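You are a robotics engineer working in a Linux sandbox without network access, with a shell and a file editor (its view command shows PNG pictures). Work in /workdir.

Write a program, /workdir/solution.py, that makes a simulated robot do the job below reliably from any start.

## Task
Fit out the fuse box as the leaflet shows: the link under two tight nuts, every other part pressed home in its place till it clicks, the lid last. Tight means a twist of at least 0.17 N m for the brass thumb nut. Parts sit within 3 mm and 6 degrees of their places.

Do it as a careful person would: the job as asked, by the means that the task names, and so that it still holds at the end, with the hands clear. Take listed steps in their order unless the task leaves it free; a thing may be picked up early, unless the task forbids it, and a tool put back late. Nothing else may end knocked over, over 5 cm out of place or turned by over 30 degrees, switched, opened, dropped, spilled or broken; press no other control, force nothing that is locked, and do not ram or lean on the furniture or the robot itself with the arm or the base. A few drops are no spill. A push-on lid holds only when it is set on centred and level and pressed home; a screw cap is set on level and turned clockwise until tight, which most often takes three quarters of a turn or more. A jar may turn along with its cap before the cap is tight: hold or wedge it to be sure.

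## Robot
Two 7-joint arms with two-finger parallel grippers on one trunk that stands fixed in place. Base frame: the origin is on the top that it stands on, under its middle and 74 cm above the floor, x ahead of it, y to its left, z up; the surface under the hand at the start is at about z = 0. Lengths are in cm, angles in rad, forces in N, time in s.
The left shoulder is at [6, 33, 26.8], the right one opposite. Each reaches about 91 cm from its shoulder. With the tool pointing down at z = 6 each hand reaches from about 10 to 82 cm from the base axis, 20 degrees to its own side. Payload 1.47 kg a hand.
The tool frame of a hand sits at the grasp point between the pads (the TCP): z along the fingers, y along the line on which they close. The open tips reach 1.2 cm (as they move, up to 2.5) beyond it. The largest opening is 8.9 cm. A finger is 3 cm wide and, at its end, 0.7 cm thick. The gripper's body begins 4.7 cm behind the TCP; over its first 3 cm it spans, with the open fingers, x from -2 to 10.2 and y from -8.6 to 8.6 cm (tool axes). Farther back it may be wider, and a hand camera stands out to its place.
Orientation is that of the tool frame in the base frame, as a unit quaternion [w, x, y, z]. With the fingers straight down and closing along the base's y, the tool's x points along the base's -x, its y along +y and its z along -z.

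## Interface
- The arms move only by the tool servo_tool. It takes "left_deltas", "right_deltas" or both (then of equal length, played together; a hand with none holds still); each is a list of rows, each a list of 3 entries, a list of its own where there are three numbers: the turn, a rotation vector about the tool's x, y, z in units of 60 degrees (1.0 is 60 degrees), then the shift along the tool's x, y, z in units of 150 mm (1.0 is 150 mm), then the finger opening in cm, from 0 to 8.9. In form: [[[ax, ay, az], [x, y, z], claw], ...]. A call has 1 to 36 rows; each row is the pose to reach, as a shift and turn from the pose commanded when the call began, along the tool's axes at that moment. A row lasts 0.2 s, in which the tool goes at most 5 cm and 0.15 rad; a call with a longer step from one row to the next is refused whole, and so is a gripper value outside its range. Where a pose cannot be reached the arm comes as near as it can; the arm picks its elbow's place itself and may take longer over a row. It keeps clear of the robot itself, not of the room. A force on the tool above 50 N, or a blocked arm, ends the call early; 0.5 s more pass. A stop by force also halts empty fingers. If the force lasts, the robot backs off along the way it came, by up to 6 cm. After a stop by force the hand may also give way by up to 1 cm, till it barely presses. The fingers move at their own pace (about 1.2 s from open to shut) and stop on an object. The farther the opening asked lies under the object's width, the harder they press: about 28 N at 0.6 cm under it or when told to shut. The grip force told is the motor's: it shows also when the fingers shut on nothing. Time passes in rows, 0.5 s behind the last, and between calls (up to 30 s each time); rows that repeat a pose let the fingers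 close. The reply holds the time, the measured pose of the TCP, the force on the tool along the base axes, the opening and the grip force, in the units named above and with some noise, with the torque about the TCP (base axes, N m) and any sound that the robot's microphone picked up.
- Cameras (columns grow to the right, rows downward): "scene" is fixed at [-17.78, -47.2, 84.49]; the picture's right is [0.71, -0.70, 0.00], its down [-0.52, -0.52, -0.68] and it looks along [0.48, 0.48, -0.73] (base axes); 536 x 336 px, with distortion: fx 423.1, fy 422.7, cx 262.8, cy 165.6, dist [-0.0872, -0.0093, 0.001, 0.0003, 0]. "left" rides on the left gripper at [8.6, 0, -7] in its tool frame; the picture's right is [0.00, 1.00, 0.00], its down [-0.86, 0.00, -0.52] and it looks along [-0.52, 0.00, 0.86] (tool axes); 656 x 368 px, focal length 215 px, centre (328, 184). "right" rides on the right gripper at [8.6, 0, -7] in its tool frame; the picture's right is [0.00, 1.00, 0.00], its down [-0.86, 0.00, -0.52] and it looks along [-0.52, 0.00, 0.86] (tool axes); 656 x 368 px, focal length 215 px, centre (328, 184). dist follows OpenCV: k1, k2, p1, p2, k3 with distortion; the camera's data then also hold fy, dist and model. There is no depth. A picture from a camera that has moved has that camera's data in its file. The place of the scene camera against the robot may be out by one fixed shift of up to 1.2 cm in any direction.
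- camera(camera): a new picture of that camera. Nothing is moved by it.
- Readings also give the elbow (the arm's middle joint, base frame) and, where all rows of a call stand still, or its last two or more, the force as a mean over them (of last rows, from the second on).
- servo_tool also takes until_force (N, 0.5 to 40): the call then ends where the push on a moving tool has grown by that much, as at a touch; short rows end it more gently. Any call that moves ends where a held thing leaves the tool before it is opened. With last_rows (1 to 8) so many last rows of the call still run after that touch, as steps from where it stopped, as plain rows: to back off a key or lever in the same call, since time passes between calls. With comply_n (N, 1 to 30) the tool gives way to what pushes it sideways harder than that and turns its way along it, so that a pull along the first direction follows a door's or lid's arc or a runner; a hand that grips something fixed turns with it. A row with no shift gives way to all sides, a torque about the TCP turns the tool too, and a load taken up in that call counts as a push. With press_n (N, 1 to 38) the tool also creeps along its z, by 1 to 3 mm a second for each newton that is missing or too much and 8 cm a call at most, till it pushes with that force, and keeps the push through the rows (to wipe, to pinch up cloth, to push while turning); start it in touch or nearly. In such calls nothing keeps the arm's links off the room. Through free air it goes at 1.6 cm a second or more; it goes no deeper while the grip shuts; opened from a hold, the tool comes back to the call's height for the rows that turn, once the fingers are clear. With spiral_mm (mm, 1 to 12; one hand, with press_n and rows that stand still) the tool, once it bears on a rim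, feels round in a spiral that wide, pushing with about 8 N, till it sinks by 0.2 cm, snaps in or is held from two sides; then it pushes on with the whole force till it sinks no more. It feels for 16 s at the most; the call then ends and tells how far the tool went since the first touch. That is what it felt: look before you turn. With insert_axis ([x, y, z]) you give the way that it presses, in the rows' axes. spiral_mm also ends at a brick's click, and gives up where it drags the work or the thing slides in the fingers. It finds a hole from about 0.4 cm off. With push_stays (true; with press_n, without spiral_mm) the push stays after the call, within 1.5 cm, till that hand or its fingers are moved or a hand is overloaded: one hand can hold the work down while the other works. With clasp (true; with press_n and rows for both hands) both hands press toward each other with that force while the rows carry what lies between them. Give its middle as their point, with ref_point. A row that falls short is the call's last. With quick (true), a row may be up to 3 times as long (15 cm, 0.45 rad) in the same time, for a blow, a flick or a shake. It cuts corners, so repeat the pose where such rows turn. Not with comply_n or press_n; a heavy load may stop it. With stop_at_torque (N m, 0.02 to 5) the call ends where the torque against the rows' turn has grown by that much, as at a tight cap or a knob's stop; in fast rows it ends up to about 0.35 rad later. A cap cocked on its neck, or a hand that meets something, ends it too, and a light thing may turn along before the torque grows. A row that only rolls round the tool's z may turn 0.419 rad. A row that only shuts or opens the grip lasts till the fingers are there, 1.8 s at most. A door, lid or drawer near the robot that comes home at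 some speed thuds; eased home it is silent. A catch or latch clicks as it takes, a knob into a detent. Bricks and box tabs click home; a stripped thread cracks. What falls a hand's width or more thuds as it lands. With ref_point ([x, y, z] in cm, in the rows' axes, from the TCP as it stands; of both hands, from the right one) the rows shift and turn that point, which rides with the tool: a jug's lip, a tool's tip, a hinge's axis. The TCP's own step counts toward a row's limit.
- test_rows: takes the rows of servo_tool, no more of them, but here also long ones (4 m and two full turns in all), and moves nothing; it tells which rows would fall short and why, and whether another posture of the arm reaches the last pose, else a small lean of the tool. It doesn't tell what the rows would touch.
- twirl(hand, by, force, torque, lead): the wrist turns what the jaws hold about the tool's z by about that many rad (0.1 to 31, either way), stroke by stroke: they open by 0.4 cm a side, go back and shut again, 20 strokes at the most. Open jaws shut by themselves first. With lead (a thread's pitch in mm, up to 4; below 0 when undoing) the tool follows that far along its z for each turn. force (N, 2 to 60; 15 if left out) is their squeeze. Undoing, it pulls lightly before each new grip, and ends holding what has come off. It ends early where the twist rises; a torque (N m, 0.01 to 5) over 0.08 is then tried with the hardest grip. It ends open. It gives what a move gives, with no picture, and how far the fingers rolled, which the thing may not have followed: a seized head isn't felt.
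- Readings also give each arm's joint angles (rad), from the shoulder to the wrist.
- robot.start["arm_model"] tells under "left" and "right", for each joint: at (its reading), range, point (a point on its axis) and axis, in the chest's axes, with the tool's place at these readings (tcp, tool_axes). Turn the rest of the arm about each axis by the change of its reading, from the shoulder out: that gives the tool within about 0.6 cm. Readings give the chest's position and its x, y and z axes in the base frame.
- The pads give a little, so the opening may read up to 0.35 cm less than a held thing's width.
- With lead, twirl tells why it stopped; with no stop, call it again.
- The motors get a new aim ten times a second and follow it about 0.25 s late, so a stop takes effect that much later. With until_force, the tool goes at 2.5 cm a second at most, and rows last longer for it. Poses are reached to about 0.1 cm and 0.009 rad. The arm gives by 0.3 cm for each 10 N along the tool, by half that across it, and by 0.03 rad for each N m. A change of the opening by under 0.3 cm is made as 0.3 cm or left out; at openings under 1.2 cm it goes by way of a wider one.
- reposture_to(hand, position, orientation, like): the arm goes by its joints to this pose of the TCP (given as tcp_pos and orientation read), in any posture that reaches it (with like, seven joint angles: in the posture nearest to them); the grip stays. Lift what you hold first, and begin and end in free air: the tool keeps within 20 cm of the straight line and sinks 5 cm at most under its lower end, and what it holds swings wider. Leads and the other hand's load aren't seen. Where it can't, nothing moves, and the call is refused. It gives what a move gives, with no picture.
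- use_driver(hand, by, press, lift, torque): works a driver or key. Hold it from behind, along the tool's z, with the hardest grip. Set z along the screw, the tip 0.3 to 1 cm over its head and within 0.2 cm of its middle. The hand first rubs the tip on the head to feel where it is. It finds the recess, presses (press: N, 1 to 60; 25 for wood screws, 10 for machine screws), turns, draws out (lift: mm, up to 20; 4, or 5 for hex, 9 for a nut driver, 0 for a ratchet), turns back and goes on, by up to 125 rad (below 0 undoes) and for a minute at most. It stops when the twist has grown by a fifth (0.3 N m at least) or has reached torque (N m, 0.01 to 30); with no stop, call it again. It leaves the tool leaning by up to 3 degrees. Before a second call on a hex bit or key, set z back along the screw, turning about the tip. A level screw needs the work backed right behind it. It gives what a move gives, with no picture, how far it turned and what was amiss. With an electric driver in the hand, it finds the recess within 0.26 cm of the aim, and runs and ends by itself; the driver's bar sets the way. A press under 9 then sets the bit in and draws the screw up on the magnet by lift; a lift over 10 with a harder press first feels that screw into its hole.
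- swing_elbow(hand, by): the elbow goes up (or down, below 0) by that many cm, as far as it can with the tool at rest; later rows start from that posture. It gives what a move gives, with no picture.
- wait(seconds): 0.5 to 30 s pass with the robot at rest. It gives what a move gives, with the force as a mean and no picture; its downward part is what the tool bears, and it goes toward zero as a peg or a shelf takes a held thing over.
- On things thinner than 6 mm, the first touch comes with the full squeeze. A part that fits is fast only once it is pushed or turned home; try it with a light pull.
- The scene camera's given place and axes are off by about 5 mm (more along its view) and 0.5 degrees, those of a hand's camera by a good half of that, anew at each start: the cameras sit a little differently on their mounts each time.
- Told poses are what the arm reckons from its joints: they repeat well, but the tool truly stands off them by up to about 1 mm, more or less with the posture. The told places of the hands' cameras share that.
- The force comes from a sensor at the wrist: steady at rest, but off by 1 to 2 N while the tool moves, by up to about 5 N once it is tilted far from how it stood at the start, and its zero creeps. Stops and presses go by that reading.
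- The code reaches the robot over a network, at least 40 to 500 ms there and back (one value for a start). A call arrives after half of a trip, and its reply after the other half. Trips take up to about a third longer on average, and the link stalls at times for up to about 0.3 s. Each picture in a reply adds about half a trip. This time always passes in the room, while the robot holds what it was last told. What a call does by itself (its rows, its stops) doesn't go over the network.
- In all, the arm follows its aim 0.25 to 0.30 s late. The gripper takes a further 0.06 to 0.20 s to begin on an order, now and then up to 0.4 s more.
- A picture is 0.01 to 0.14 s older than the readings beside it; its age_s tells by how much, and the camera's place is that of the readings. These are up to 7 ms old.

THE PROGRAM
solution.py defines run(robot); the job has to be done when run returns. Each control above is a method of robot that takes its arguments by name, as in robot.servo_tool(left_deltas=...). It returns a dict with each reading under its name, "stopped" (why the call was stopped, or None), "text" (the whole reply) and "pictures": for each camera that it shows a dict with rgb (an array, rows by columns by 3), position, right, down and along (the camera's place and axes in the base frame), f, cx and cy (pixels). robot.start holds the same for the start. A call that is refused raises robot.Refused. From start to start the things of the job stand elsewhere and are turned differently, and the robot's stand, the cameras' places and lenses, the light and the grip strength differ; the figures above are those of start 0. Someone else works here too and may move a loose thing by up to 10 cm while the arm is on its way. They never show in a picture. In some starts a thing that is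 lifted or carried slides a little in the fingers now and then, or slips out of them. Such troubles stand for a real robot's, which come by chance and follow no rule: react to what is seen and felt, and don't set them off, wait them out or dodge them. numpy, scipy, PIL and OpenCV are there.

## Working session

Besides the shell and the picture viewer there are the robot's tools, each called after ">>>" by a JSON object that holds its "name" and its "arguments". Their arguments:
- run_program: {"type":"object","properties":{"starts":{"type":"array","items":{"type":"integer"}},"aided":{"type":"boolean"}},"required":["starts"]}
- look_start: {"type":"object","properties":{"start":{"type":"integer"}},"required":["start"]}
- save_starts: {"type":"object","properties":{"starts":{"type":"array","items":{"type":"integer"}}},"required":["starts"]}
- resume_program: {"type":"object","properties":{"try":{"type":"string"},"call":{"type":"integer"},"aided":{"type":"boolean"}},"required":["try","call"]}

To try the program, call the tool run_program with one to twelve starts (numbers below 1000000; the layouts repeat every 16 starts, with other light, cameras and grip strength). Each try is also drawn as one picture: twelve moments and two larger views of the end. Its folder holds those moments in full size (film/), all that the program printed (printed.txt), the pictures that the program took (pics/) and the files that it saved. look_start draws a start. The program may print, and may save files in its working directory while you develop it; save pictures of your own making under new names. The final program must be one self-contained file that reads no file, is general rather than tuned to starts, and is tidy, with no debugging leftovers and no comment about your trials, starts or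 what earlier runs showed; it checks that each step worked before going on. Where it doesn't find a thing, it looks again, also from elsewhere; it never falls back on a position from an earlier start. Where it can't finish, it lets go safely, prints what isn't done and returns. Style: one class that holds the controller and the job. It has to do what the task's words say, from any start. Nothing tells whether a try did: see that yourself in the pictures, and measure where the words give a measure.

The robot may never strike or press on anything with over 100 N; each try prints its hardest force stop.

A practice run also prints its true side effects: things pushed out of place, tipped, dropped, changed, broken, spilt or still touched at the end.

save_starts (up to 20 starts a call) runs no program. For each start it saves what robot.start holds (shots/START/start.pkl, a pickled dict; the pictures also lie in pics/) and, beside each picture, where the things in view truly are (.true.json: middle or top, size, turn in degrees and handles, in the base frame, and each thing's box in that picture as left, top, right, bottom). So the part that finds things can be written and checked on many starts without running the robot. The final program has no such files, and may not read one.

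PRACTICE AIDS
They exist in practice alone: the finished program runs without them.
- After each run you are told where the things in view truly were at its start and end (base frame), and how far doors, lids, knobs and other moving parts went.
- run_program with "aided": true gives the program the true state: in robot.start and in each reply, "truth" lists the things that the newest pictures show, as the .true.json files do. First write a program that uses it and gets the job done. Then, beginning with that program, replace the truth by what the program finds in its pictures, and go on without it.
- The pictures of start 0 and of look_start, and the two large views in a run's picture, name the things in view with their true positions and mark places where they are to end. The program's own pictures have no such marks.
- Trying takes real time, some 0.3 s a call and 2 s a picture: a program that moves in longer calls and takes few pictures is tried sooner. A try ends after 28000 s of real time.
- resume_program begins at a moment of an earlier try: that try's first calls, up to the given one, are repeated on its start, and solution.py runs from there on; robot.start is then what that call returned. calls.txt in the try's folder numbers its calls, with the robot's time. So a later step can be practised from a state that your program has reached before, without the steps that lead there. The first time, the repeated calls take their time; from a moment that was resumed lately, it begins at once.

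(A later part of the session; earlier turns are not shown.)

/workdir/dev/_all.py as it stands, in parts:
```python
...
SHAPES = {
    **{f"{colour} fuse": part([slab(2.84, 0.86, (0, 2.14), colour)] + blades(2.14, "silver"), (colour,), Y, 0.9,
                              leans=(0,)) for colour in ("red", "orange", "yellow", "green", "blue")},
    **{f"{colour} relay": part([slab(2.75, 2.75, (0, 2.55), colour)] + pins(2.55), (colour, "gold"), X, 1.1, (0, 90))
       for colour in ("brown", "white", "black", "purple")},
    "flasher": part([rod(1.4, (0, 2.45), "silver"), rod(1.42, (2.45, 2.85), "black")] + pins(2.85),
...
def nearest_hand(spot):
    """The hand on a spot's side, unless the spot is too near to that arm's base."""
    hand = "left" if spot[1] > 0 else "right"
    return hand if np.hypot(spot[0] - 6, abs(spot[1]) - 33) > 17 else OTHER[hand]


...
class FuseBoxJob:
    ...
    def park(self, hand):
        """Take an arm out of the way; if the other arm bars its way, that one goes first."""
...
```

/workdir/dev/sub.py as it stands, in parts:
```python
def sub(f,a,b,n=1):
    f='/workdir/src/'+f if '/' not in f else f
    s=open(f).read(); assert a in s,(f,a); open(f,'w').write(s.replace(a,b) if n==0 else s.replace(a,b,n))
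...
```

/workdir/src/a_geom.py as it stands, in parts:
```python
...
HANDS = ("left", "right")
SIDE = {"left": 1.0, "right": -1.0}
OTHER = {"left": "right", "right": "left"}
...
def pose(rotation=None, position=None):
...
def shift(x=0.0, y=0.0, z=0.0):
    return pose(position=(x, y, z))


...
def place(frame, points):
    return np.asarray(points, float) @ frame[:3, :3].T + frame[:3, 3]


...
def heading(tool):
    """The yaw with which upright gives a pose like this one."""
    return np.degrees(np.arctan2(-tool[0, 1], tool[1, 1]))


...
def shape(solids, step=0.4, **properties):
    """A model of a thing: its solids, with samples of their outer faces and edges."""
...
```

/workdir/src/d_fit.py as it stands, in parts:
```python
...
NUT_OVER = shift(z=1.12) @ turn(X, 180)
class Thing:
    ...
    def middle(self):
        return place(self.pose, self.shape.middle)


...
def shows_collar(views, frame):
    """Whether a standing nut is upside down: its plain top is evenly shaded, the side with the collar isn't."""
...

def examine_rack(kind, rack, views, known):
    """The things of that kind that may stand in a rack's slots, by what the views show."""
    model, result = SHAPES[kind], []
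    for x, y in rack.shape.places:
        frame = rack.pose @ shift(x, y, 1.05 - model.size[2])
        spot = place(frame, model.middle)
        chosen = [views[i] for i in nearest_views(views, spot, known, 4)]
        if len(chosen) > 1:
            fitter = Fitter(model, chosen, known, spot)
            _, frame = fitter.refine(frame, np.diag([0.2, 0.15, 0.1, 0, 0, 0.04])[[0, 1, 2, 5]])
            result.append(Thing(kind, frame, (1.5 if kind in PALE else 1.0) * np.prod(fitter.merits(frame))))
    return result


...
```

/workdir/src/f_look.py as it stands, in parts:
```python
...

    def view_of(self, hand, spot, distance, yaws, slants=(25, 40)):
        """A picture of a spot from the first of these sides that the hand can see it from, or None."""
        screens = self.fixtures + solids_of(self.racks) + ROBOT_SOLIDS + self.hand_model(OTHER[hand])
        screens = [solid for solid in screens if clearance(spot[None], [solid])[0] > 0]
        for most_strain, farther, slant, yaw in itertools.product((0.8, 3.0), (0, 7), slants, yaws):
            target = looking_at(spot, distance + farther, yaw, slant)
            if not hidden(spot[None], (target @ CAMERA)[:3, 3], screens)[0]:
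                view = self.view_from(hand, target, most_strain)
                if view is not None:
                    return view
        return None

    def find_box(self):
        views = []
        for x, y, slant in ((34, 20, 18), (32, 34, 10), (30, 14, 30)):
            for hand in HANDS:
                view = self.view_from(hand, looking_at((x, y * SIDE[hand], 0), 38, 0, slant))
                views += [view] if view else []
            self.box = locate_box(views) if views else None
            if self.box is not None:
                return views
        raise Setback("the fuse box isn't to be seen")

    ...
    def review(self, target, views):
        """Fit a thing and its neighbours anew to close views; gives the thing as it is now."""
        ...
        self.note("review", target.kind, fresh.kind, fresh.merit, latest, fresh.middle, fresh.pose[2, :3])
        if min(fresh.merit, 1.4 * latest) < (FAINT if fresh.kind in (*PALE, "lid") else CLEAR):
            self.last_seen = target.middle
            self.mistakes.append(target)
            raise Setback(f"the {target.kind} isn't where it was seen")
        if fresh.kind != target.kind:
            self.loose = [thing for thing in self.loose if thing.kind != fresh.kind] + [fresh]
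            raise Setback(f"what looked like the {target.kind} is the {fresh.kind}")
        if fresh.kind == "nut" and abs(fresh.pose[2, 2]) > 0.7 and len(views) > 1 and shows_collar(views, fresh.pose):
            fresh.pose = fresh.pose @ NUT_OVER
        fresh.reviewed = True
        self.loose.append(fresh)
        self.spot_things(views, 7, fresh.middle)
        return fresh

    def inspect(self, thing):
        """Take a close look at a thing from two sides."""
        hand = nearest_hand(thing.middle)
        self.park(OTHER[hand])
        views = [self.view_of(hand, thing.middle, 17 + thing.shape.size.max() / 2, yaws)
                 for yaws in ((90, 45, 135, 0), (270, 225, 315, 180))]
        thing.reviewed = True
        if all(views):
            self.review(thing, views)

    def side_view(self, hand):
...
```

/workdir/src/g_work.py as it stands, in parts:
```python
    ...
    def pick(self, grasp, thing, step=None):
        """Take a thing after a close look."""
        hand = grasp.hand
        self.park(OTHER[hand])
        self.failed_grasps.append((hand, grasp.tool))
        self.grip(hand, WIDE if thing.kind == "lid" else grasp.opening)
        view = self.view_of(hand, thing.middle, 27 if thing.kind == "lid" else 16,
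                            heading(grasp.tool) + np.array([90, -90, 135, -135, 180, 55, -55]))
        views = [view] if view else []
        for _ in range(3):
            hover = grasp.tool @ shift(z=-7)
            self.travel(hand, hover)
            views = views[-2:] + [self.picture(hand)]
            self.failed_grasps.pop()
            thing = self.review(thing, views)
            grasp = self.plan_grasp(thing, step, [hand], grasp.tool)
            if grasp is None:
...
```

```bash
cd /workdir && cat > /tmp/ed1.py <<'E'
import sys; sys.path.insert(0,'dev')
from sub import sub, cut
sub('src/d_fit.py','''def examine_rack(kind, rack, views, known):''','''def standing_nut(views, frame):
    """The pose of a nut that stands: turned over if it shows its collar, and not sunk into the table."""
    model = SHAPES["nut"]
    if len(views) > 1 and shows_collar(views, frame):
        frame = frame @ NUT_OVER
    return shift(z=max(0.0, model.size[2] / 2 - place(frame, model.middle)[2])) @ frame


def examine_rack(kind, rack, views, known):''')
sub('src/f_look.py','''        if fresh.kind == "nut" and abs(fresh.pose[2, 2]) > 0.7 and len(views) > 1 and shows_collar(views, fresh.pose):
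            fresh.pose = fresh.pose @ NUT_OVER
''','''        if fresh.kind == "nut" and abs(fresh.pose[2, 2]) > 0.7:
            fresh.pose = standing_nut(views, fresh.pose)
''')
sub('src/f_look.py','''    def view_of(self, hand, spot, distance, yaws, slants=(25, 40)):''','''    def view_of(self, hand, spot, distance, yaws, slants):''')
sub('src/f_look.py','''    def find_box(self):''','''    def close_view(self, hand, thing, distance, yaws):
        """A picture of a thing from above, or else from low down; or None."""
        return (self.view_of(hand, thing.middle, distance, yaws, (25, 40))
                or self.view_of(hand, thing.middle, distance, yaws, (55,)))

    def find_box(self):''')
sub('src/f_look.py','''        """Take a close look at a thing from two sides."""
        hand = nearest_hand(thing.middle)
        self.park(OTHER[hand])
        views = [self.view_of(hand, thing.middle, 17 + thing.shape.size.max() / 2, yaws)
                 for yaws in ((90, 45, 135, 0), (270, 225, 315, 180))]
        thing.reviewed = True
        if all(views):
            self.review(thing, views)
''','''        """Take a close look at a thing from two sides, with the hand on its side if that can get there."""
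        thing.reviewed = True
        for hand in sorted(HANDS, key=lambda hand: -SIDE[hand] * thing.middle[1]):
            self.park(OTHER[hand])
            views = [self.close_view(hand, thing, 17 + thing.shape.size.max() / 2, yaws)
                     for yaws in ((90, 45, 135, 0), (270, 225, 315, 180))]
            if all(views):
                self.review(thing, views)
                return
''')
sub('src/g_work.py','''        view = self.view_of(hand, thing.middle, 27 if thing.kind == "lid" else 16,
                            heading(grasp.tool) + np.array([90, -90, 135, -135, 180, 55, -55]))
''','''        view = self.close_view(hand, thing, 27 if thing.kind == "lid" else 16,
                               heading(grasp.tool) + np.array([90, -90, 135, -135, 180, 55, -55]))
''')
E
./py /tmp/ed1.py; grep -n "view_of(" src/*.py; ./mk; cat dev/stress.py | head -60; cat dev/x_dev.py | head -70
```

```text
src/f_look.py:14:    def view_of(self, hand, spot, distance, yaws, slants):
src/f_look.py:28:        return (self.view_of(hand, thing.middle, distance, yaws, (25, 40))
src/f_look.py:29:                or self.view_of(hand, thing.middle, distance, yaws, (55,)))
src/f_look.py:79:            views += [self.view_of(hand, np.array([x, y, 1.0]), distance, yaws[::1 if x > 20 else -1], (15, 30))
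src/f_look.py:196:        return self.view_of(OTHER[hand], spot, 18 + model.size.max() / 2, yaws, (60, 68, 50))
2376 solution.py
# ./py dev/stress.py FIRST COUNT [v] : random drop spots, kinematics only
from rv import *
from mock import Mock
np.set_printoptions(precision=1,suppress=True,linewidth=200)
RUNS=['038_start80','038_start81','038_start82','038_start84','038_start89','038_start91','032_start65','032_start74','032_start75']
V=len(sys.argv)>3
def trial(seed):
    rng=np.random.default_rng(seed)
    r=RUNS[seed%len(RUNS)]; j=state(r,int(rng.choice([100,350,600,900]))); j.mistakes=[]; j.failed_grasps=[]; j.last_seen=None; j.held=dict.fromkeys(HANDS); j.aim=dict.fromkeys(HANDS); j.bias={h:np.eye(4) for h in HANDS}
    M=j.robot; log=[]; j.note=lambda *a: (log.append(a), V and print('   ',*a))
    j.claw={h:8.9 for h in HANDS}
    steps=[s for s in j.todo if s.kind!='lid']; step=steps[0] if rng.random()<0.5 else steps[rng.integers(len(steps))]
    j.loose=[t for t in j.loose if t.kind!=step.kind]; model=SHAPES[step.kind]
    while True:
        p=np.array([rng.uniform(-2,66),rng.uniform(-55,55)+j.box[1,3]*0.5,0])
        R=rests(model); F=levelled(model,shift(*p)@turn(Z,rng.uniform(0,360))@R[rng.integers(len(R)-(0 if step.kind in STANDING else 9))]@shift(*-model.middle))
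        if step.kind not in STANDING and F[2,2]<-0.7: continue
        if clearance(place(F,model.faces[:,:3]),j.obstacles()+ROBOT_SOLIDS).min()>0.02: break
    T=Thing(step.kind,F); j.loose.append(T); gone=[]
    j.picture=lambda h: SimpleNamespace()
    def review(t,views): t.reviewed=True; return t
    j.review=review; j.measure_held=lambda *a:0
    def search(kind,n):
        j.last_seen=None
        if not any(t.kind==kind for t in j.loose): T.reviewed=False; j.loose.append(T)
    j.search=search
    plain=j.drag
    def drag(t,hand,tool,way): plain(t,hand,tool,way); t.pose=shift(*way)@t.pose; t.reviewed=False; j.loose.append(t)
    j.drag=drag
    take=j.take
    def take2(hand,thing,grip,width,use): j.grip(hand,width); j.held[hand]=Held(thing.kind,inverse(grip),width,use)
    j.take=take2
    def done(hand,step): j.hover_over(hand,step,3.0); j.let_go(hand,0.7,4)
    j.plug_in=j.lay_link=done
    def screw(hand,step): done(hand,step); j.threaded[step]=hand
    j.screw_on=screw; j.tighten=lambda *a:0
    for h in HANDS: j.try_to(j.park,h)
    t0=time.time(); j.setbacks=0; ok=False; p0=T.middle
    for _ in range(16):
        if j.try_to(j.advance,step): ok=True; break
        if j.setbacks>3: break
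    n=j.setbacks
    for h in HANDS: j.try_to(j.park,h)
    acts=[a[0]+(':'+a[3] if a[0]=='grasp' else '') for a in log if a[0] in('grasp','drag')]; sb=sorted({str(a[1])[-70:] for a in log if a[0]=='SETBACK'})
    print(seed,'ok  ' if ok and all(j.is_parked(h) for h in HANDS) else 'FAIL',step.kind,p0,'box',j.box[:2,3],'up',T.pose[2,:3],' '.join(acts),j.setbacks,sb,round(time.time()-t0),flush=True)
for seed in range(int(sys.argv[1]),int(sys.argv[1])+int(sys.argv[2])): trial(seed)
    def note(self, *items):
        import numpy as np
        np.set_printoptions(precision=2,suppress=True,linewidth=200)
        f=lambda x: f'{x:.2f}' if isinstance(x,float) else str(np.array(x)) if isinstance(x,tuple) and x and isinstance(x[0],float) else str(x)
        print(f'[{self.robot.count} t{self.readings.get("time",0):.0f}]',*map(f,items),file=self.log,flush=True)

    def dump(self, name, *items):
        import pickle
        def slim(x):
            if isinstance(x,list): return [slim(y) for y in x]
            if isinstance(x,Thing): return (x.kind,x.pose)
            if hasattr(x,'rgb'): return {k:v for k,v in vars(x).items() if k not in('tone','open','maps')}|{'white':self.white[x.hand]}
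            return x
        pickle.dump(slim(list(items)),open(f'{name}_{self.robot.count:04d}.pkl','wb'))

    def save(self):
        import pickle
        d={k:v for k,v in vars(self).items() if k not in('robot','log','readings','picture','threaded')}
        for k in('loose','seated','mistakes'): d[k]=[(t.kind,t.pose,t.merit) for t in d[k]]
        d['held']={h:t and (t.kind,t.pose,t.width,t.use) for h,t in d['held'].items()}
        d['racks']=[(r.shape,r.pose) for r in d['racks']]
        allsteps=[s for g in LEAFLET_STEPS for s in g]; d['todo']=[i for i,s in enumerate(allsteps) if any(s is t for t in d['todo'])]
        pickle.dump(d,open(f'state_{self.robot.count:04d}.pkl','wb'))

    def load(self,path):
        import pickle
        d=pickle.load(open(path,'rb')); allsteps=[s for g in LEAFLET_STEPS for s in g]
        for k in('loose','seated','mistakes'): d[k]=[Thing(*t) for t in d[k]]
        d['held']={h:t and Held(*t) for h,t in d['held'].items()}; d['todo']=[allsteps[i] for i in d['todo']]
        if d['racks'] and not isinstance(d['racks'][0],tuple): d['fixtures']=d['fixtures'][:10]+d['fixtures'][12:]; d['markings']=d['markings'][:len(BOX_MARKINGS)]; d['racks']=[(r.shape,r.pose) for r in d['racks']]
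        d['racks']=[Rack(*r) for r in d['racks']]
        d['mistakes']=collections.deque(d['mistakes'],4); vars(self).update(d)


class Counting:
    def __init__(s,robot,count=0):
        s.r=robot; s.Refused=robot.Refused; s.start=robot.start; s.count=count; s.truth=[]; s.cf=open('calls.pkl','wb')
    def near(s,T,tool=None,p=None):
        t=min(s.truth,key=lambda t:np.linalg.norm(np.array(t['centre'])-T[:3,3]),default=None)
        if tool is not None: return t and ('err',((p-t['centre'])@tool[:3,:3]).round(2).tolist(),t['tilt'])
        return t and (t['name'],t['centre'],t['yaw'],t['tilt'])
    def __getattr__(s,n):
        def f(**k):
            try: r=getattr(s.r,n)(**k)
            except s.Refused as e:
                s.job.note('REFUSED',n,str(e)[:200],k.get('hand'),k.get('position')); raise
            s.count+=1
            import pickle; pickle.dump((s.count,n,k,{a:b for a,b in r.items() if a not in('pictures','truth')},dict(s.job.aim),dict(s.job.bias)),s.cf); s.cf.flush()
            if 'truth' in r and n=='camera': s.truth=r['truth']
            if r.get('stopped') and not('as was asked' in r['stopped'] or 'amount asked' in r['stopped']): s.job.note('STOPPED',n,r['stopped'])
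            return r
        return f


def dev_job(robot,state=None):
    import pickle
    R=Counting(robot,int(state[-8:-4]) if state else 0)
    if state: R.start={**pickle.load(open('/workdir/shots/0/start.pkl','rb')),**robot.start}
    j=FuseBoxJob(R); j.log=open('log.txt','w'); R.job=j
    plain=j.picture; vf=open('views.pkl','wb')
    def picture(hand):
        v=plain(hand); v.n=R.count
        pickle.dump({k:x for k,x in vars(v).items() if k not in('tone','open','maps','rgb')}|{'white':j.white[hand],'truth':R.truth},vf); vf.flush()
        return v
    j.picture=picture
    if state: j.load(state)
    return j
```

```bash
cd /workdir && cat dev/x_run.py; timeout 500 ./py dev/stress.py 0 14; ./mk dev/x_dev.py dev/x_run.py
```

```text
def run(robot):
    dev_job(robot).run()
0 ok   green fuse [  0.8 -51.7   1.4] box [35.1  3. ] up [-1.  0.  0.] grasp:pass 0 [] 3
1 ok   blue fuse [ 7.1 -6.7  1.4] box [25.  8.] up [-1.  0.  0.] grasp:move grasp:pass 0 [] 7
2 ok   purple relay [ 53.4 -38.4   1.4] box [34.9 13. ] up [ 0.  1. -0.] grasp:pass 0 [] 3
3 ok   orange fuse [  5.7 -20.5   1.4] box [ 35. -17.] up [-1.  0.  0.] grasp:pass 0 [] 4
4 ok   blue fuse [ 64.4 -42.1   0.4] box [35.  8.] up [ 0.  1. -0.] grasp:pass 0 [] 4
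5 ok   red fuse [64.2 42.7  1.4] box [35. -2.] up [-1.  0.  0.] grasp:pass 0 [] 2
6 ok   white relay [41.  23.2  1.4] box [25.  8.] up [ 1. -0. -0.] grasp:move grasp:pass 0 [] 40
7 ok   blue fuse [ 50.7 -23.7   0.4] box [34.9 13. ] up [ 0.  1. -0.] grasp:pass 0 [] 2
8 ok   orange fuse [19.7 30.7  0.4] box [35. -2.] up [-0.  1.  0.] grasp:move drag grasp:move grasp:pass 0 [] 6
9 ok   white relay [60.2 41.1  1.4] box [35.1  3. ] up [-0.  1.  0.] grasp:pass 0 [] 3
10 ok   puller [37.2 31.9  0.5] box [25.  8.] up [-0.  1.  0.] grasp:pass 0 [] 2
11 ok   nut [ 38.9 -45.3   1.1] box [34.9 13. ] up [-0.  1.  0.] grasp:move grasp:set 0 [] 7
12 ok   orange fuse [ 10.9 -43.8   1.4] box [ 35. -17.] up [-1.  0.  0.] grasp:move grasp:pass 0 [] 3
13 ok   blue fuse [ 53.1 -22.2   1.4] box [35.  8.] up [-1.  0.  0.] grasp:pass 0 [] 2
2447 solution.py
```

>>> {"name": "run_program", "arguments": {"starts": [147,148,149,152,154,171,156,158], "aided": true}}

```text
start 147: the program ran to its end; ended at 2255 s after 1100 calls; force stops 0; side effects: none; picture: runs/059_start147/film.png
truly, at the start (base frame, cm): copper link middle [14.6, 21.2, 0.8], turned -102.0 degrees; brass thumb nut middle [32.6, 33.0, 0.8], turned 77.0 degrees; brass thumb nut middle [14.2, 29.7, 0.8], turned -92.0 degrees; brown relay middle [33.6, -1.7, 1.4], turned 65.0 degrees; white relay middle [48.6, 15.7, 1.4], turned -51.0 degrees; round flasher middle [53.3, -24.3, 1.4], turned -72.0 degrees; black relay middle [22.8, -13.9, 1.4], turned 65.0 degrees; purple relay middle [57.3, -14.4, 1.4], turned -102.0 degrees; red fuse middle [38.8, -17.7, 0.5], turned -20.0 degrees; yellow fuse middle [29.2, -29.5, 0.5], turned -60.0 degrees; blue fuse middle [18.6, 3.8, 0.5], turned 114.0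 degrees; orange fuse middle [38.2, -27.9, 0.5], turned -82.0 degrees; green fuse middle [25.3, 6.7, 1.0], turned 180.0 degrees; orange fuse middle [10.9, 4.8, 0.5], turned -7.0 degrees; yellow fuse middle [21.6, 25.5, 0.5], turned -76.0 degrees; red fuse middle [48.1, 5.3, 0.5], turned 55.0 degrees
truly, at the end (base frame, cm): copper link middle [32.9, 5.6, 5.4], turned -88.0 degrees; brass thumb nut middle [35.4, 5.6, 5.6], turned 119.0 degrees; brass thumb nut middle [30.4, 5.6, 5.6], turned -91.0 degrees; brown relay middle [39.8, 21.0, 4.4], turned -90.0 degrees; white relay middle [39.8, 17.0, 4.4], turned -90.0 degrees; round flasher middle [39.7, 13.0, 4.5], turned 90.0 degrees; black relay middle [39.8, 9.0, 4.4], turned 90.0 degrees; purple relay middle [39.8, 5.0, 4.4], turned 90.0 degrees; red fuse middle [30.4, 12.2, 4.1], turned -90.0 degrees; yellow fuse middle [35.3, 19.4, 4.1], turned 90.0 degrees; green fuse middle [30.5, 21.8, 4.1], turned -90.0 degrees; blue fuse middle [35.3, 14.6, 4.1], turned -90.0 degrees; orange fuse middle [35.3, 12.2, 4.1], turned -90.0 degrees; green fuse middle [35.3, 17.0, 4.1], turned -90.0 degrees; orange fuse middle [30.5, 19.4, 4.1], turned 90.0 degrees; yellow fuse middle [30.5, 14.6, 4.1], turned -90.0 degrees
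The nut has stopped a stroke at a twist of 0.22 N m.
The nut has stopped a stroke at a twist of 0.22 N m.
All is fitted.

start 148: the program ran to its end; ended at 3148 s after 1297 calls; force stops 0; side effects: none; picture: runs/059_start148/film.png
truly, at the start (base frame, cm): copper link middle [14.1, -0.7, 0.8], turned -172.0 degrees; brass thumb nut middle [45.7, -1.8, 0.8], turned -125.0 degrees; brass thumb nut middle [17.8, -17.7, 0.8], turned 28.0 degrees; brown relay middle [7.2, -47.8, 1.4], turned -2.0 degrees; white relay middle [39.0, -61.1, 1.4], turned 53.0 degrees; round flasher middle [58.8, -59.2, 1.4], turned -64.0 degrees; black relay middle [39.1, -41.4, 1.4], turned 167.0 degrees; purple relay middle [48.4, -13.7, 1.4], turned 21.0 degrees; red fuse middle [20.4, -58.2, 0.5], turned -171.0 degrees; yellow fuse middle [33.0, -64.8, 0.5], turned 122.0 degrees; green fuse middle [31.4, -54.0, 0.5], turned -35.0 degrees; blue fuse middle [35.6, -29.0, 1.3], turned -174.0 degrees; orange fuse middle [26.9, -31.2, 0.5], turned 177.0 degrees; green fuse middle [47.2, -24.7, 0.5], turned 114.0 degrees; orange fuse middle [16.1, -37.5, 0.5], turned -142.0 degrees; yellow fuse middle [51.8, -41.7, 0.5], turned -95.0 degrees
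truly, at the end (base frame, cm): copper link middle [32.9, -24.3, 5.4], turned -90.0 degrees; brass thumb nut middle [35.4, -24.4, 5.6], turned 27.0 degrees; brass thumb nut middle [30.4, -24.4, 5.6], turned -10.0 degrees; brown relay middle [39.8, -9.0, 4.4], turned 90.0 degrees; white relay middle [39.8, -13.0, 4.4], turned 90.0 degrees; round flasher middle [39.7, -17.0, 4.5], turned 91.0 degrees; black relay middle [39.8, -21.0, 4.4], turned 90.0 degrees; purple relay middle [39.7, -25.0, 4.4], turned -90.0 degrees; red fuse middle [35.3, -8.2, 4.1], turned -90.0 degrees; yellow fuse middle [30.5, -15.4, 4.1], turned -90.0 degrees; green fuse middle [30.5, -8.2, 4.1], turned 90.0 degrees; blue fuse middle [30.5, -20.2, 4.1], turned 90.0 degrees; orange fuse middle [35.2, -17.8, 4.1], turned 90.0 degrees; green fuse middle [35.3, -13.0, 4.1], turned 90.0 degrees; orange fuse middle [30.5, -10.6, 4.1], turned 90.0 degrees; yellow fuse middle [35.3, -10.6, 4.1], turned -90.0 degrees
The nut has stopped a stroke at a twist of 0.22 N m.
The nut has stopped a stroke at a twist of 0.22 N m.
Setback: the purple relay didn't click home.
Setback: the purple relay doesn't go into its place.
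Setback: the purple relay doesn't go into its place.
Setback: the lid has left the left hand.
All is fitted.

start 149: the program ran to its end; ended at 2579 s after 1292 calls; force stops 0; side effects: none; picture: runs/059_start149/film.png
truly, at the start (base frame, cm): copper link middle [32.6, 27.4, 0.8], turned 87.0 degrees; brass thumb nut middle [21.4, 19.0, 0.8], turned 99.0 degrees; brass thumb nut middle [39.0, 20.1, 0.8], turned -133.0 degrees; brown relay middle [19.8, -16.6, 1.4], turned 121.0 degrees; white relay middle [35.8, -39.4, 1.4], turned 94.0 degrees; round flasher middle [41.9, -42.3, 1.4], turned -19.0 degrees; black relay middle [42.5, -12.3, 1.4], turned -98.0 degrees; purple relay middle [48.2, -9.9, 1.4], turned 145.0 degrees; red fuse middle [23.2, -40.1, 0.5], turned -157.0 degrees; yellow fuse middle [34.0, 15.7, 1.2], turned 90.0 degrees; green fuse middle [18.4, 9.4, 0.5], turned 74.0 degrees; blue fuse middle [57.1, -31.7, 0.5], turned -120.0 degrees; orange fuse middle [23.3, 8.6, 0.5], turned 94.0 degrees; green fuse middle [28.8, -13.4, 0.5], turned 39.0 degrees; orange fuse middle [21.0, -33.1, 0.5], turned -56.0 degrees; yellow fuse middle [24.8, 1.3, 0.8], turned 180.0 degrees
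truly, at the end (base frame, cm): copper link middle [32.9, -4.3, 5.4], turned -90.0 degrees; brass thumb nut middle [30.4, -4.4, 5.6], turned -11.0 degrees; brass thumb nut middle [35.4, -4.4, 5.6], turned 0.0 degrees; brown relay middle [39.8, 11.0, 4.4], turned 90.0 degrees; white relay middle [39.7, 7.0, 4.4], turned 90.0 degrees; round flasher middle [39.7, 3.0, 4.5], turned 90.0 degrees; black relay middle [39.7, -1.0, 4.4], turned -90.0 degrees; purple relay middle [39.8, -5.0, 4.4], turned 90.0 degrees; red fuse middle [30.5, 2.2, 4.1], turned -90.0 degrees; yellow fuse middle [30.5, 4.6, 4.1], turned -90.0 degrees; green fuse middle [35.3, 7.0, 4.1], turned -90.0 degrees; blue fuse middle [30.5, -0.2, 4.1], turned -90.0 degrees; orange fuse middle [35.3, 2.2, 4.1], turned 90.0 degrees; green fuse middle [30.5, 11.8, 4.1], turned -90.0 degrees; orange fuse middle [30.5, 9.4, 4.1], turned 90.0 degrees; yellow fuse middle [35.3, 9.4, 4.1], turned 90.0 degrees
The nut has stopped a stroke at a twist of 0.22 N m.
The nut has stopped a stroke at a twist of 0.22 N m.
Setback: the brown relay has left the left hand.
Setback: the blue fuse has left the right hand.
Setback: the blue fuse has left the left hand.
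Setback: the orange fuse has left the left hand.
Setback: the orange fuse has left the right hand.
Setback: the left hand has met something.
All is fitted.

start 152: the program ran to its end; ended at 2554 s after 1193 calls; force stops 0; side effects: none; picture: runs/059_start152/film.png
truly, at the start (base frame, cm): copper link middle [27.4, 29.4, 0.8], turned 156.0 degrees; brass thumb nut middle [33.8, 24.7, 0.8], turned 70.0 degrees; brass thumb nut middle [18.5, 20.2, 0.8], turned 24.0 degrees; brown relay middle [37.5, -11.7, 1.4], turned 108.0 degrees; white relay middle [16.3, -35.0, 1.4], turned 159.0 degrees; round flasher middle [44.7, -23.2, 1.4], turned -68.0 degrees; black relay middle [15.0, -8.1, 1.4], turned 127.0 degrees; red fuse middle [34.8, -41.2, 0.5], turned -49.0 degrees; yellow fuse middle [43.5, -2.9, 0.5], turned -9.0 degrees; blue fuse middle [28.2, -39.4, 0.5], turned 130.0 degrees; orange fuse middle [32.9, -25.3, 0.5], turned -172.0 degrees; green fuse middle [43.9, 3.5, 0.5], turned -57.0 degrees; orange fuse middle [20.2, -3.2, 1.0], turned 180.0 degrees; yellow fuse middle [14.0, -16.1, 0.5], turned 107.0 degrees; blue fuse middle [33.0, -30.2, 0.5], turned 15.0 degrees; fuse puller middle [23.4, -31.0, 2.7], turned -90.0 degrees
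truly, at the end (base frame, cm): copper link middle [27.9, -4.3, 5.4], turned -90.0 degrees; brass thumb nut middle [30.4, -4.4, 5.6], turned -130.0 degrees; brass thumb nut middle [25.4, -4.4, 5.6], turned 74.0 degrees; brown relay middle [34.8, 11.0, 4.4], turned 90.0 degrees; white relay middle [34.8, 7.0, 4.4], turned -90.0 degrees; round flasher middle [34.7, 3.0, 4.5], turned 90.0 degrees; black relay middle [34.7, -1.0, 4.4], turned -90.0 degrees; purple relay middle [34.8, -5.0, 4.4], turned 90.0 degrees; green fuse middle [25.5, 11.8, 4.1], turned 90.0 degrees; blue fuse middle [25.5, -0.2, 4.1], turned 90.0 degrees; orange fuse middle [30.3, 2.2, 4.1], turned 90.0 degrees; green fuse middle [30.3, 7.0, 4.1], turned 90.0 degrees; orange fuse middle [25.5, 9.4, 4.1], turned 90.0 degrees; yellow fuse middle [25.5, 4.6, 4.1], turned -90.0 degrees; red fuse middle [25.5, 2.2, 4.1], turned 90.0 degrees; blue fuse middle [30.3, 4.6, 4.1], turned 90.0 degrees
The nut has stopped a stroke at a twist of 0.22 N m.
The nut has stopped a stroke at a twist of 0.22 N m.
All is fitted.

start 154: the program ran to its end; ended at 2355 s after 1020 calls; force stops 0; side effects: none; picture: runs/059_start154/film.png
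truly, at the start (base frame, cm): copper link middle [19.5, 24.8, 0.8], turned 60.0 degrees; brass thumb nut middle [46.2, 26.1, 0.8], turned 113.0 degrees; brown relay middle [26.1, -28.7, 1.4], turned 84.0 degrees; white relay middle [58.0, -21.6, 1.4], turned 156.0 degrees; round flasher middle [43.9, -24.7, 2.7], turned -90.0 degrees; black relay middle [12.0, -1.9, 1.4], turned -44.0 degrees; purple relay middle [48.8, -32.6, 1.4], turned 138.0 degrees; red fuse middle [33.2, 0.0, 1.1], turned -90.0 degrees; yellow fuse middle [50.7, -12.2, 0.5], turned 160.0 degrees; green fuse middle [40.6, -33.1, 0.5], turned 53.0 degrees; blue fuse middle [50.2, -21.5, 0.5], turned -84.0 degrees; green fuse middle [18.7, -12.5, 0.5], turned -114.0 degrees; orange fuse middle [50.3, 2.0, 0.5], turned -112.0 degrees; yellow fuse middle [31.4, -27.2, 0.5], turned -174.0 degrees; red fuse middle [38.2, -22.4, 0.5], turned 40.0 degrees; blue fuse middle [11.7, 9.1, 0.5], turned -136.0 degrees
truly, at the end (base frame, cm): copper link middle [32.9, 5.5, 5.4], turned 90.0 degrees; brass thumb nut middle [30.4, 5.6, 5.6], turned 90.0 degrees; brass thumb nut middle [35.4, 5.6, 5.6], turned -121.0 degrees; brown relay middle [39.8, 21.0, 4.4], turned -90.0 degrees; white relay middle [39.8, 17.0, 4.4], turned 90.0 degrees; round flasher middle [39.7, 13.0, 4.5], turned 90.0 degrees; black relay middle [39.8, 9.0, 4.4], turned -90.0 degrees; purple relay middle [39.8, 5.0, 4.4], turned 90.0 degrees; red fuse middle [30.5, 12.2, 4.1], turned -90.0 degrees; yellow fuse middle [35.3, 19.4, 4.1], turned -90.0 degrees; green fuse middle [35.3, 17.0, 4.1], turned -90.0 degrees; blue fuse middle [35.3, 14.6, 4.1], turned -90.0 degrees; orange fuse middle [30.5, 19.4, 4.1], turned 90.0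 degrees; green fuse middle [30.5, 21.8, 4.1], turned 90.0 degrees; orange fuse middle [35.3, 12.2, 4.1], turned 90.0 degrees; yellow fuse middle [30.5, 14.6, 4.1], turned 90.0 degrees
The nut has stopped a stroke at a twist of 0.22 N m.
The nut has stopped a stroke at a twist of 0.22 N m.
All is fitted.

start 171: the program ran to its end; ended at 2602 s after 1230 calls; force stops 1, the hardest at 50 N; side effects: none; picture: runs/059_start171/film.png
truly, at the start (base frame, cm): copper link middle [26.0, 16.0, 0.8], turned 62.0 degrees; brass thumb nut middle [19.4, 37.3, 0.8], turned -61.0 degrees; brown relay middle [48.0, -16.3, 1.4], turned -158.0 degrees; white relay middle [25.9, -17.7, 1.4], turned -99.0 degrees; round flasher middle [43.4, -50.2, 1.4], turned 71.0 degrees; black relay middle [17.7, -28.5, 1.4], turned 59.0 degrees; purple relay middle [19.5, -10.4, 1.4], turned -52.0 degrees; red fuse middle [16.7, -21.5, 0.5], turned -53.0 degrees; green fuse middle [16.3, 5.1, 0.5], turned 112.0 degrees; blue fuse middle [51.5, -34.6, 0.5], turned -6.0 degrees; green fuse middle [33.1, -16.7, 0.5], turned -90.0 degrees; orange fuse middle [38.5, -18.5, 0.5], turned -61.0 degrees; yellow fuse middle [44.9, -0.4, 1.0], turned 0.0 degrees; red fuse middle [38.3, -14.5, 1.3], turned -92.0 degrees; blue fuse middle [25.9, -49.8, 0.5], turned -12.0 degrees; fuse puller middle [28.4, -36.0, 2.7], turned -90.0 degrees
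truly, at the end (base frame, cm): copper link middle [32.9, -9.3, 5.4], turned 90.0 degrees; brass thumb nut middle [35.4, -9.4, 5.6], turned 160.0 degrees; brass thumb nut middle [30.4, -9.4, 5.6], turned -116.0 degrees; brown relay middle [39.8, 6.0, 4.4], turned -90.0 degrees; white relay middle [39.8, 2.0, 4.4], turned 90.0 degrees; round flasher middle [39.7, -2.0, 4.5], turned -89.0 degrees; black relay middle [39.8, -6.0, 4.4], turned 90.0 degrees; purple relay middle [39.8, -10.0, 4.4], turned -90.0 degrees; red fuse middle [35.3, 6.8, 4.1], turned -90.0 degrees; yellow fuse middle [35.3, 4.4, 4.1], turned 90.0 degrees; green fuse middle [30.5, 6.8, 4.1], turned -90.0 degrees; blue fuse middle [35.2, -0.4, 4.1], turned -90.0 degrees; orange fuse middle [30.5, 4.4, 4.1], turned -90.0 degrees; green fuse middle [35.3, 2.0, 4.1], turned -90.0 degrees; orange fuse middle [35.3, -2.8, 4.1], turned -90.0 degrees; yellow fuse middle [30.5, -0.4, 4.1], turned 90.0 degrees
The nut has stopped a stroke at a twist of 0.22 N m.
The nut has stopped a stroke at a twist of 0.22 N m.
Setback: the yellow fuse has left the right hand.
Setback: the right hand can't grip the red fuse.
Setback: the blue fuse has left the right hand.
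Setback: the lid has left the left hand.
All is fitted.

start 156: the program ran to its end; ended at 2251 s after 1125 calls; force stops 0; side effects: none; picture: runs/059_start156/film.png
truly, at the start (base frame, cm): copper link middle [16.8, 11.4, 0.8], turned -2.0 degrees; brass thumb nut middle [33.1, 38.7, 0.8], turned 14.0 degrees; brass thumb nut middle [26.1, 47.2, 0.8], turned 57.0 degrees; brown relay middle [59.0, -25.0, 1.4], turned -138.0 degrees; white relay middle [52.8, -17.3, 1.4], turned 138.0 degrees; round flasher middle [36.5, -4.2, 1.4], turned 40.0 degrees; black relay middle [47.7, 0.8, 1.4], turned 88.0 degrees; purple relay middle [35.5, -28.4, 1.4], turned 91.0 degrees; red fuse middle [15.1, -14.4, 0.5], turned -147.0 degrees; yellow fuse middle [15.3, -6.1, 0.5], turned -140.0 degrees; green fuse middle [31.5, -1.9, 0.5], turned 42.0 degrees; blue fuse middle [48.5, -31.2, 0.5], turned -70.0 degrees; orange fuse middle [12.3, 1.7, 0.5], turned 132.0 degrees; green fuse middle [38.0, -20.4, 0.5], turned -60.0 degrees; orange fuse middle [20.0, -29.9, 0.5], turned 64.0 degrees; yellow fuse middle [15.0, 19.0, 0.5], turned 80.0 degrees
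truly, at the end (base frame, cm): copper link middle [32.9, 5.7, 5.4], turned -90.0 degrees; brass thumb nut middle [35.4, 5.6, 5.6], turned -93.0 degrees; brass thumb nut middle [30.4, 5.6, 5.6], turned 157.0 degrees; brown relay middle [39.8, 21.0, 4.4], turned 90.0 degrees; white relay middle [39.8, 17.0, 4.4], turned 90.0 degrees; round flasher middle [39.7, 13.0, 4.5], turned -91.0 degrees; black relay middle [39.8, 9.0, 4.4], turned -90.0 degrees; purple relay middle [39.8, 5.0, 4.4], turned 90.0 degrees; red fuse middle [30.5, 12.2, 4.1], turned 90.0 degrees; yellow fuse middle [35.3, 19.4, 4.1], turned -90.0 degrees; green fuse middle [30.5, 21.8, 4.1], turned -90.0 degrees; blue fuse middle [35.3, 14.6, 4.1], turned -90.0 degrees; orange fuse middle [35.3, 12.2, 4.1], turned 90.0 degrees; green fuse middle [35.3, 17.0, 4.1], turned -90.0 degrees; orange fuse middle [30.4, 19.4, 4.1], turned -90.0 degrees; yellow fuse middle [30.5, 14.6, 4.1], turned -90.0 degrees
The nut has stopped a stroke at a twist of 0.22 N m.
The nut has stopped a stroke at a twist of 0.22 N m.
All is fitted.

start 158: the program ran to its end; ended at 2772 s after 1117 calls; force stops 0; side effects: none; picture: runs/059_start158/film.png
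truly, at the start (base frame, cm): copper link middle [21.2, 51.5, 0.8], turned -149.0 degrees; brass thumb nut middle [48.2, 20.6, 0.8], turned 4.0 degrees; brass thumb nut middle [19.9, 16.8, 0.8], turned -56.0 degrees; brown relay middle [46.6, 7.4, 1.4], turned 73.0 degrees; white relay middle [14.7, -22.9, 1.4], turned -18.0 degrees; round flasher middle [40.1, -7.8, 1.4], turned -21.0 degrees; black relay middle [54.4, -15.4, 1.4], turned 155.0 degrees; purple relay middle [15.4, -13.6, 1.4], turned -11.0 degrees; red fuse middle [20.0, -6.3, 0.5], turned -159.0 degrees; yellow fuse middle [25.4, -1.6, 0.5], turned 93.0 degrees; green fuse middle [50.9, -6.1, 0.5], turned -136.0 degrees; blue fuse middle [26.1, 9.5, 1.3], turned -177.0 degrees; orange fuse middle [31.1, -29.2, 0.5], turned -133.0 degrees; green fuse middle [29.5, -2.9, 0.5], turned -32.0 degrees; orange fuse middle [20.8, -28.4, 0.5], turned -43.0 degrees; yellow fuse middle [15.4, 9.1, 0.5], turned 144.0 degrees
truly, at the end (base frame, cm): copper link middle [33.0, 5.7, 5.4], turned 90.0 degrees; brass thumb nut middle [35.4, 5.6, 5.6], turned 55.0 degrees; brass thumb nut middle [30.4, 5.6, 5.6], turned 10.0 degrees; brown relay middle [39.8, 21.0, 4.4], turned -90.0 degrees; white relay middle [39.8, 17.0, 4.4], turned 90.0 degrees; round flasher middle [39.7, 13.0, 4.5], turned 91.0 degrees; black relay middle [39.8, 9.0, 4.4], turned 90.0 degrees; purple relay middle [39.8, 5.0, 4.4], turned -90.0 degrees; red fuse middle [30.4, 12.2, 4.1], turned -90.0 degrees; yellow fuse middle [30.5, 14.6, 4.1], turned 90.0 degrees; green fuse middle [35.3, 17.0, 4.1], turned -90.0 degrees; blue fuse middle [30.5, 9.8, 4.1], turned -90.0 degrees; orange fuse middle [35.3, 12.2, 4.1], turned 90.0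 degrees; green fuse middle [30.5, 21.8, 4.1], turned 90.0 degrees; orange fuse middle [30.5, 19.4, 4.1], turned 90.0 degrees; yellow fuse middle [35.3, 19.4, 4.1], turned -90.0 degrees
The nut has stopped a stroke at a twist of 0.22 N m.
The nut has stopped a stroke at a twist of 0.22 N m.
Setback: the yellow fuse has left the right hand.
All is fitted.
```

```bash
cd /workdir; ./sb 059 | cut -c1-230; echo; grep -n "purple" runs/059_start148/log.txt | cut -c1-200 | head -40
```

```text
== runs/059_start147 [1091 t2235
== runs/059_start148 [1287 t3125
[517] the purple relay didn't click home
[562] the purple relay doesn't go into its place
[581] the purple relay doesn't go into its place
[1003] drag orange fuse [ 16.07 -37.57 0.43] right [ 6.06 -3.5 0. ] [-0.5 0.29 -0.82]
[1260] the lid has left the left hand
== runs/059_start149 [1283 t2558
[276] the brown relay has left the left hand
[726] the blue fuse has left the right hand
[749] the blue fuse has left the left hand
[957] the orange fuse has left the left hand
[1012] the orange fuse has left the right hand
[1039] the left hand has met something
== runs/059_start152 [1182 t2532
[909] drag orange fuse [20.24 -3.07 0.91] right [-3.38 0.91 0. ] [ 0. 0. -1.]
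== runs/059_start154 [1012 t2333
== runs/059_start156 [1108 t2233
[611] drag green fuse [ 38.03 -20.37 0.43] right [-0. -6. 0.] [ 0. 0. -1.]
== runs/059_start158 [1109 t2747
[357] drag flasher [40.18 -7.83 1.42] right [-1.3 -0.75 0. ] [ 0. 0. -1.]
[591] the yellow fuse has left the right hand
== runs/059_start171 [1210 t2577
[607] the yellow fuse has left the right hand
[1049] the right hand can't grip the red fuse
[1051] drag red fuse [ 38.33 -14.5 1.16] right [-0.52 -1.93 0. ] [ 0. 0. -1.]
[1121] the blue fuse has left the right hand
[1178] the lid has left the left hand

142:[479 t1346] review purple relay purple relay 0.24 0.24 [ 48.43 -13.7    1.38] [-0.  1.  0.]
143:[479 t1346] grasp purple relay right pass 2.22 3.95 [ 49.28 -13.37   2.86] [ 0.19  0.08 -0.98]
145:[492 t1372] held purple relay 62.85 22.54 [0.16 0.72] [-0.49 -0.05  1.66] [-0.   16.48  0.  ] ('err', [0.47, -0.06, 0.68], 91)
147:[505 t1400] held purple relay 17.99 1.61 [0.09 0.73] [-0.46  0.02 -0.03] [-0.    9.97 -0.  ] ('err', [0.18, -0.02, 0.49], 36)
157:[517 t1426] SETBACK the purple relay didn't click home
158:[530 t1451] spotted [('purple relay', [39.7, -24.4, 5.2], np.float64(0.21))] missing 0
159:[537 t1469] review purple relay purple relay 0.28 0.29 [ 39.73 -24.37   5.27] [-0.49 -0.04 -0.87]
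160:[540 t1479] review purple relay purple relay 0.27 0.27 [ 39.7  -24.38   5.21] [-0.5  -0.03 -0.87]
161:[540 t1479] grasp purple relay right set 0.28 3.95 [ 39.59 -25.99   7.99] [ 0.03  0.5  -0.87]
163:[553 t1508] held purple relay 58.63 44.95 [0.23 0.97] [0.06 0.03 0.06] [-0.   -3.23  0.  ] ('err', [-0.04, 0.02, 0.02], 2)
174:[562 t1542] SETBACK the purple relay doesn't go into its place
175:[572 t1562] held purple relay 63.52 60.14 [0.23 0.97] [-0.   -0.04 -0.03] [-0.   -0.02 -0.  ] ('err', [0.08, 0.01, 0.01], 1)
186:[581 t1596] SETBACK the purple relay doesn't go into its place
187:[590 t1615] aside purple relay [25.63  3.    5.59] [-0.87  0.   -0.5 ] [ 4.22 26.64]
188:[603 t1640] review purple relay purple relay 0.26 0.26 [30.87  2.93  1.83] [-0.  0.  1.]
189:[606 t1652] review purple relay purple relay 0.26 0.28 [30.85  2.91  1.83] [-0. -0.  1.]
190:[606 t1652] grasp purple relay left pass 3.87 3.95 [31.3   2.36  3.02] [-0.32  0.39 -0.87]
192:[618 t1679] held purple relay 66.95 31.00 [0.27 0.88] [ 0.06 -0.04  0.13] [ 0.   -0.13 -0.  ] ('err', [0.05, 0.1, -0.01], 77)
195:[635 t1717] held purple relay 62.01 33.93 [0.23 0.94] [0.17 0.   0.04] [ 0.  -1.3 -0. ] ('err', [-0.03, 0.01, 0.11], 0)
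```

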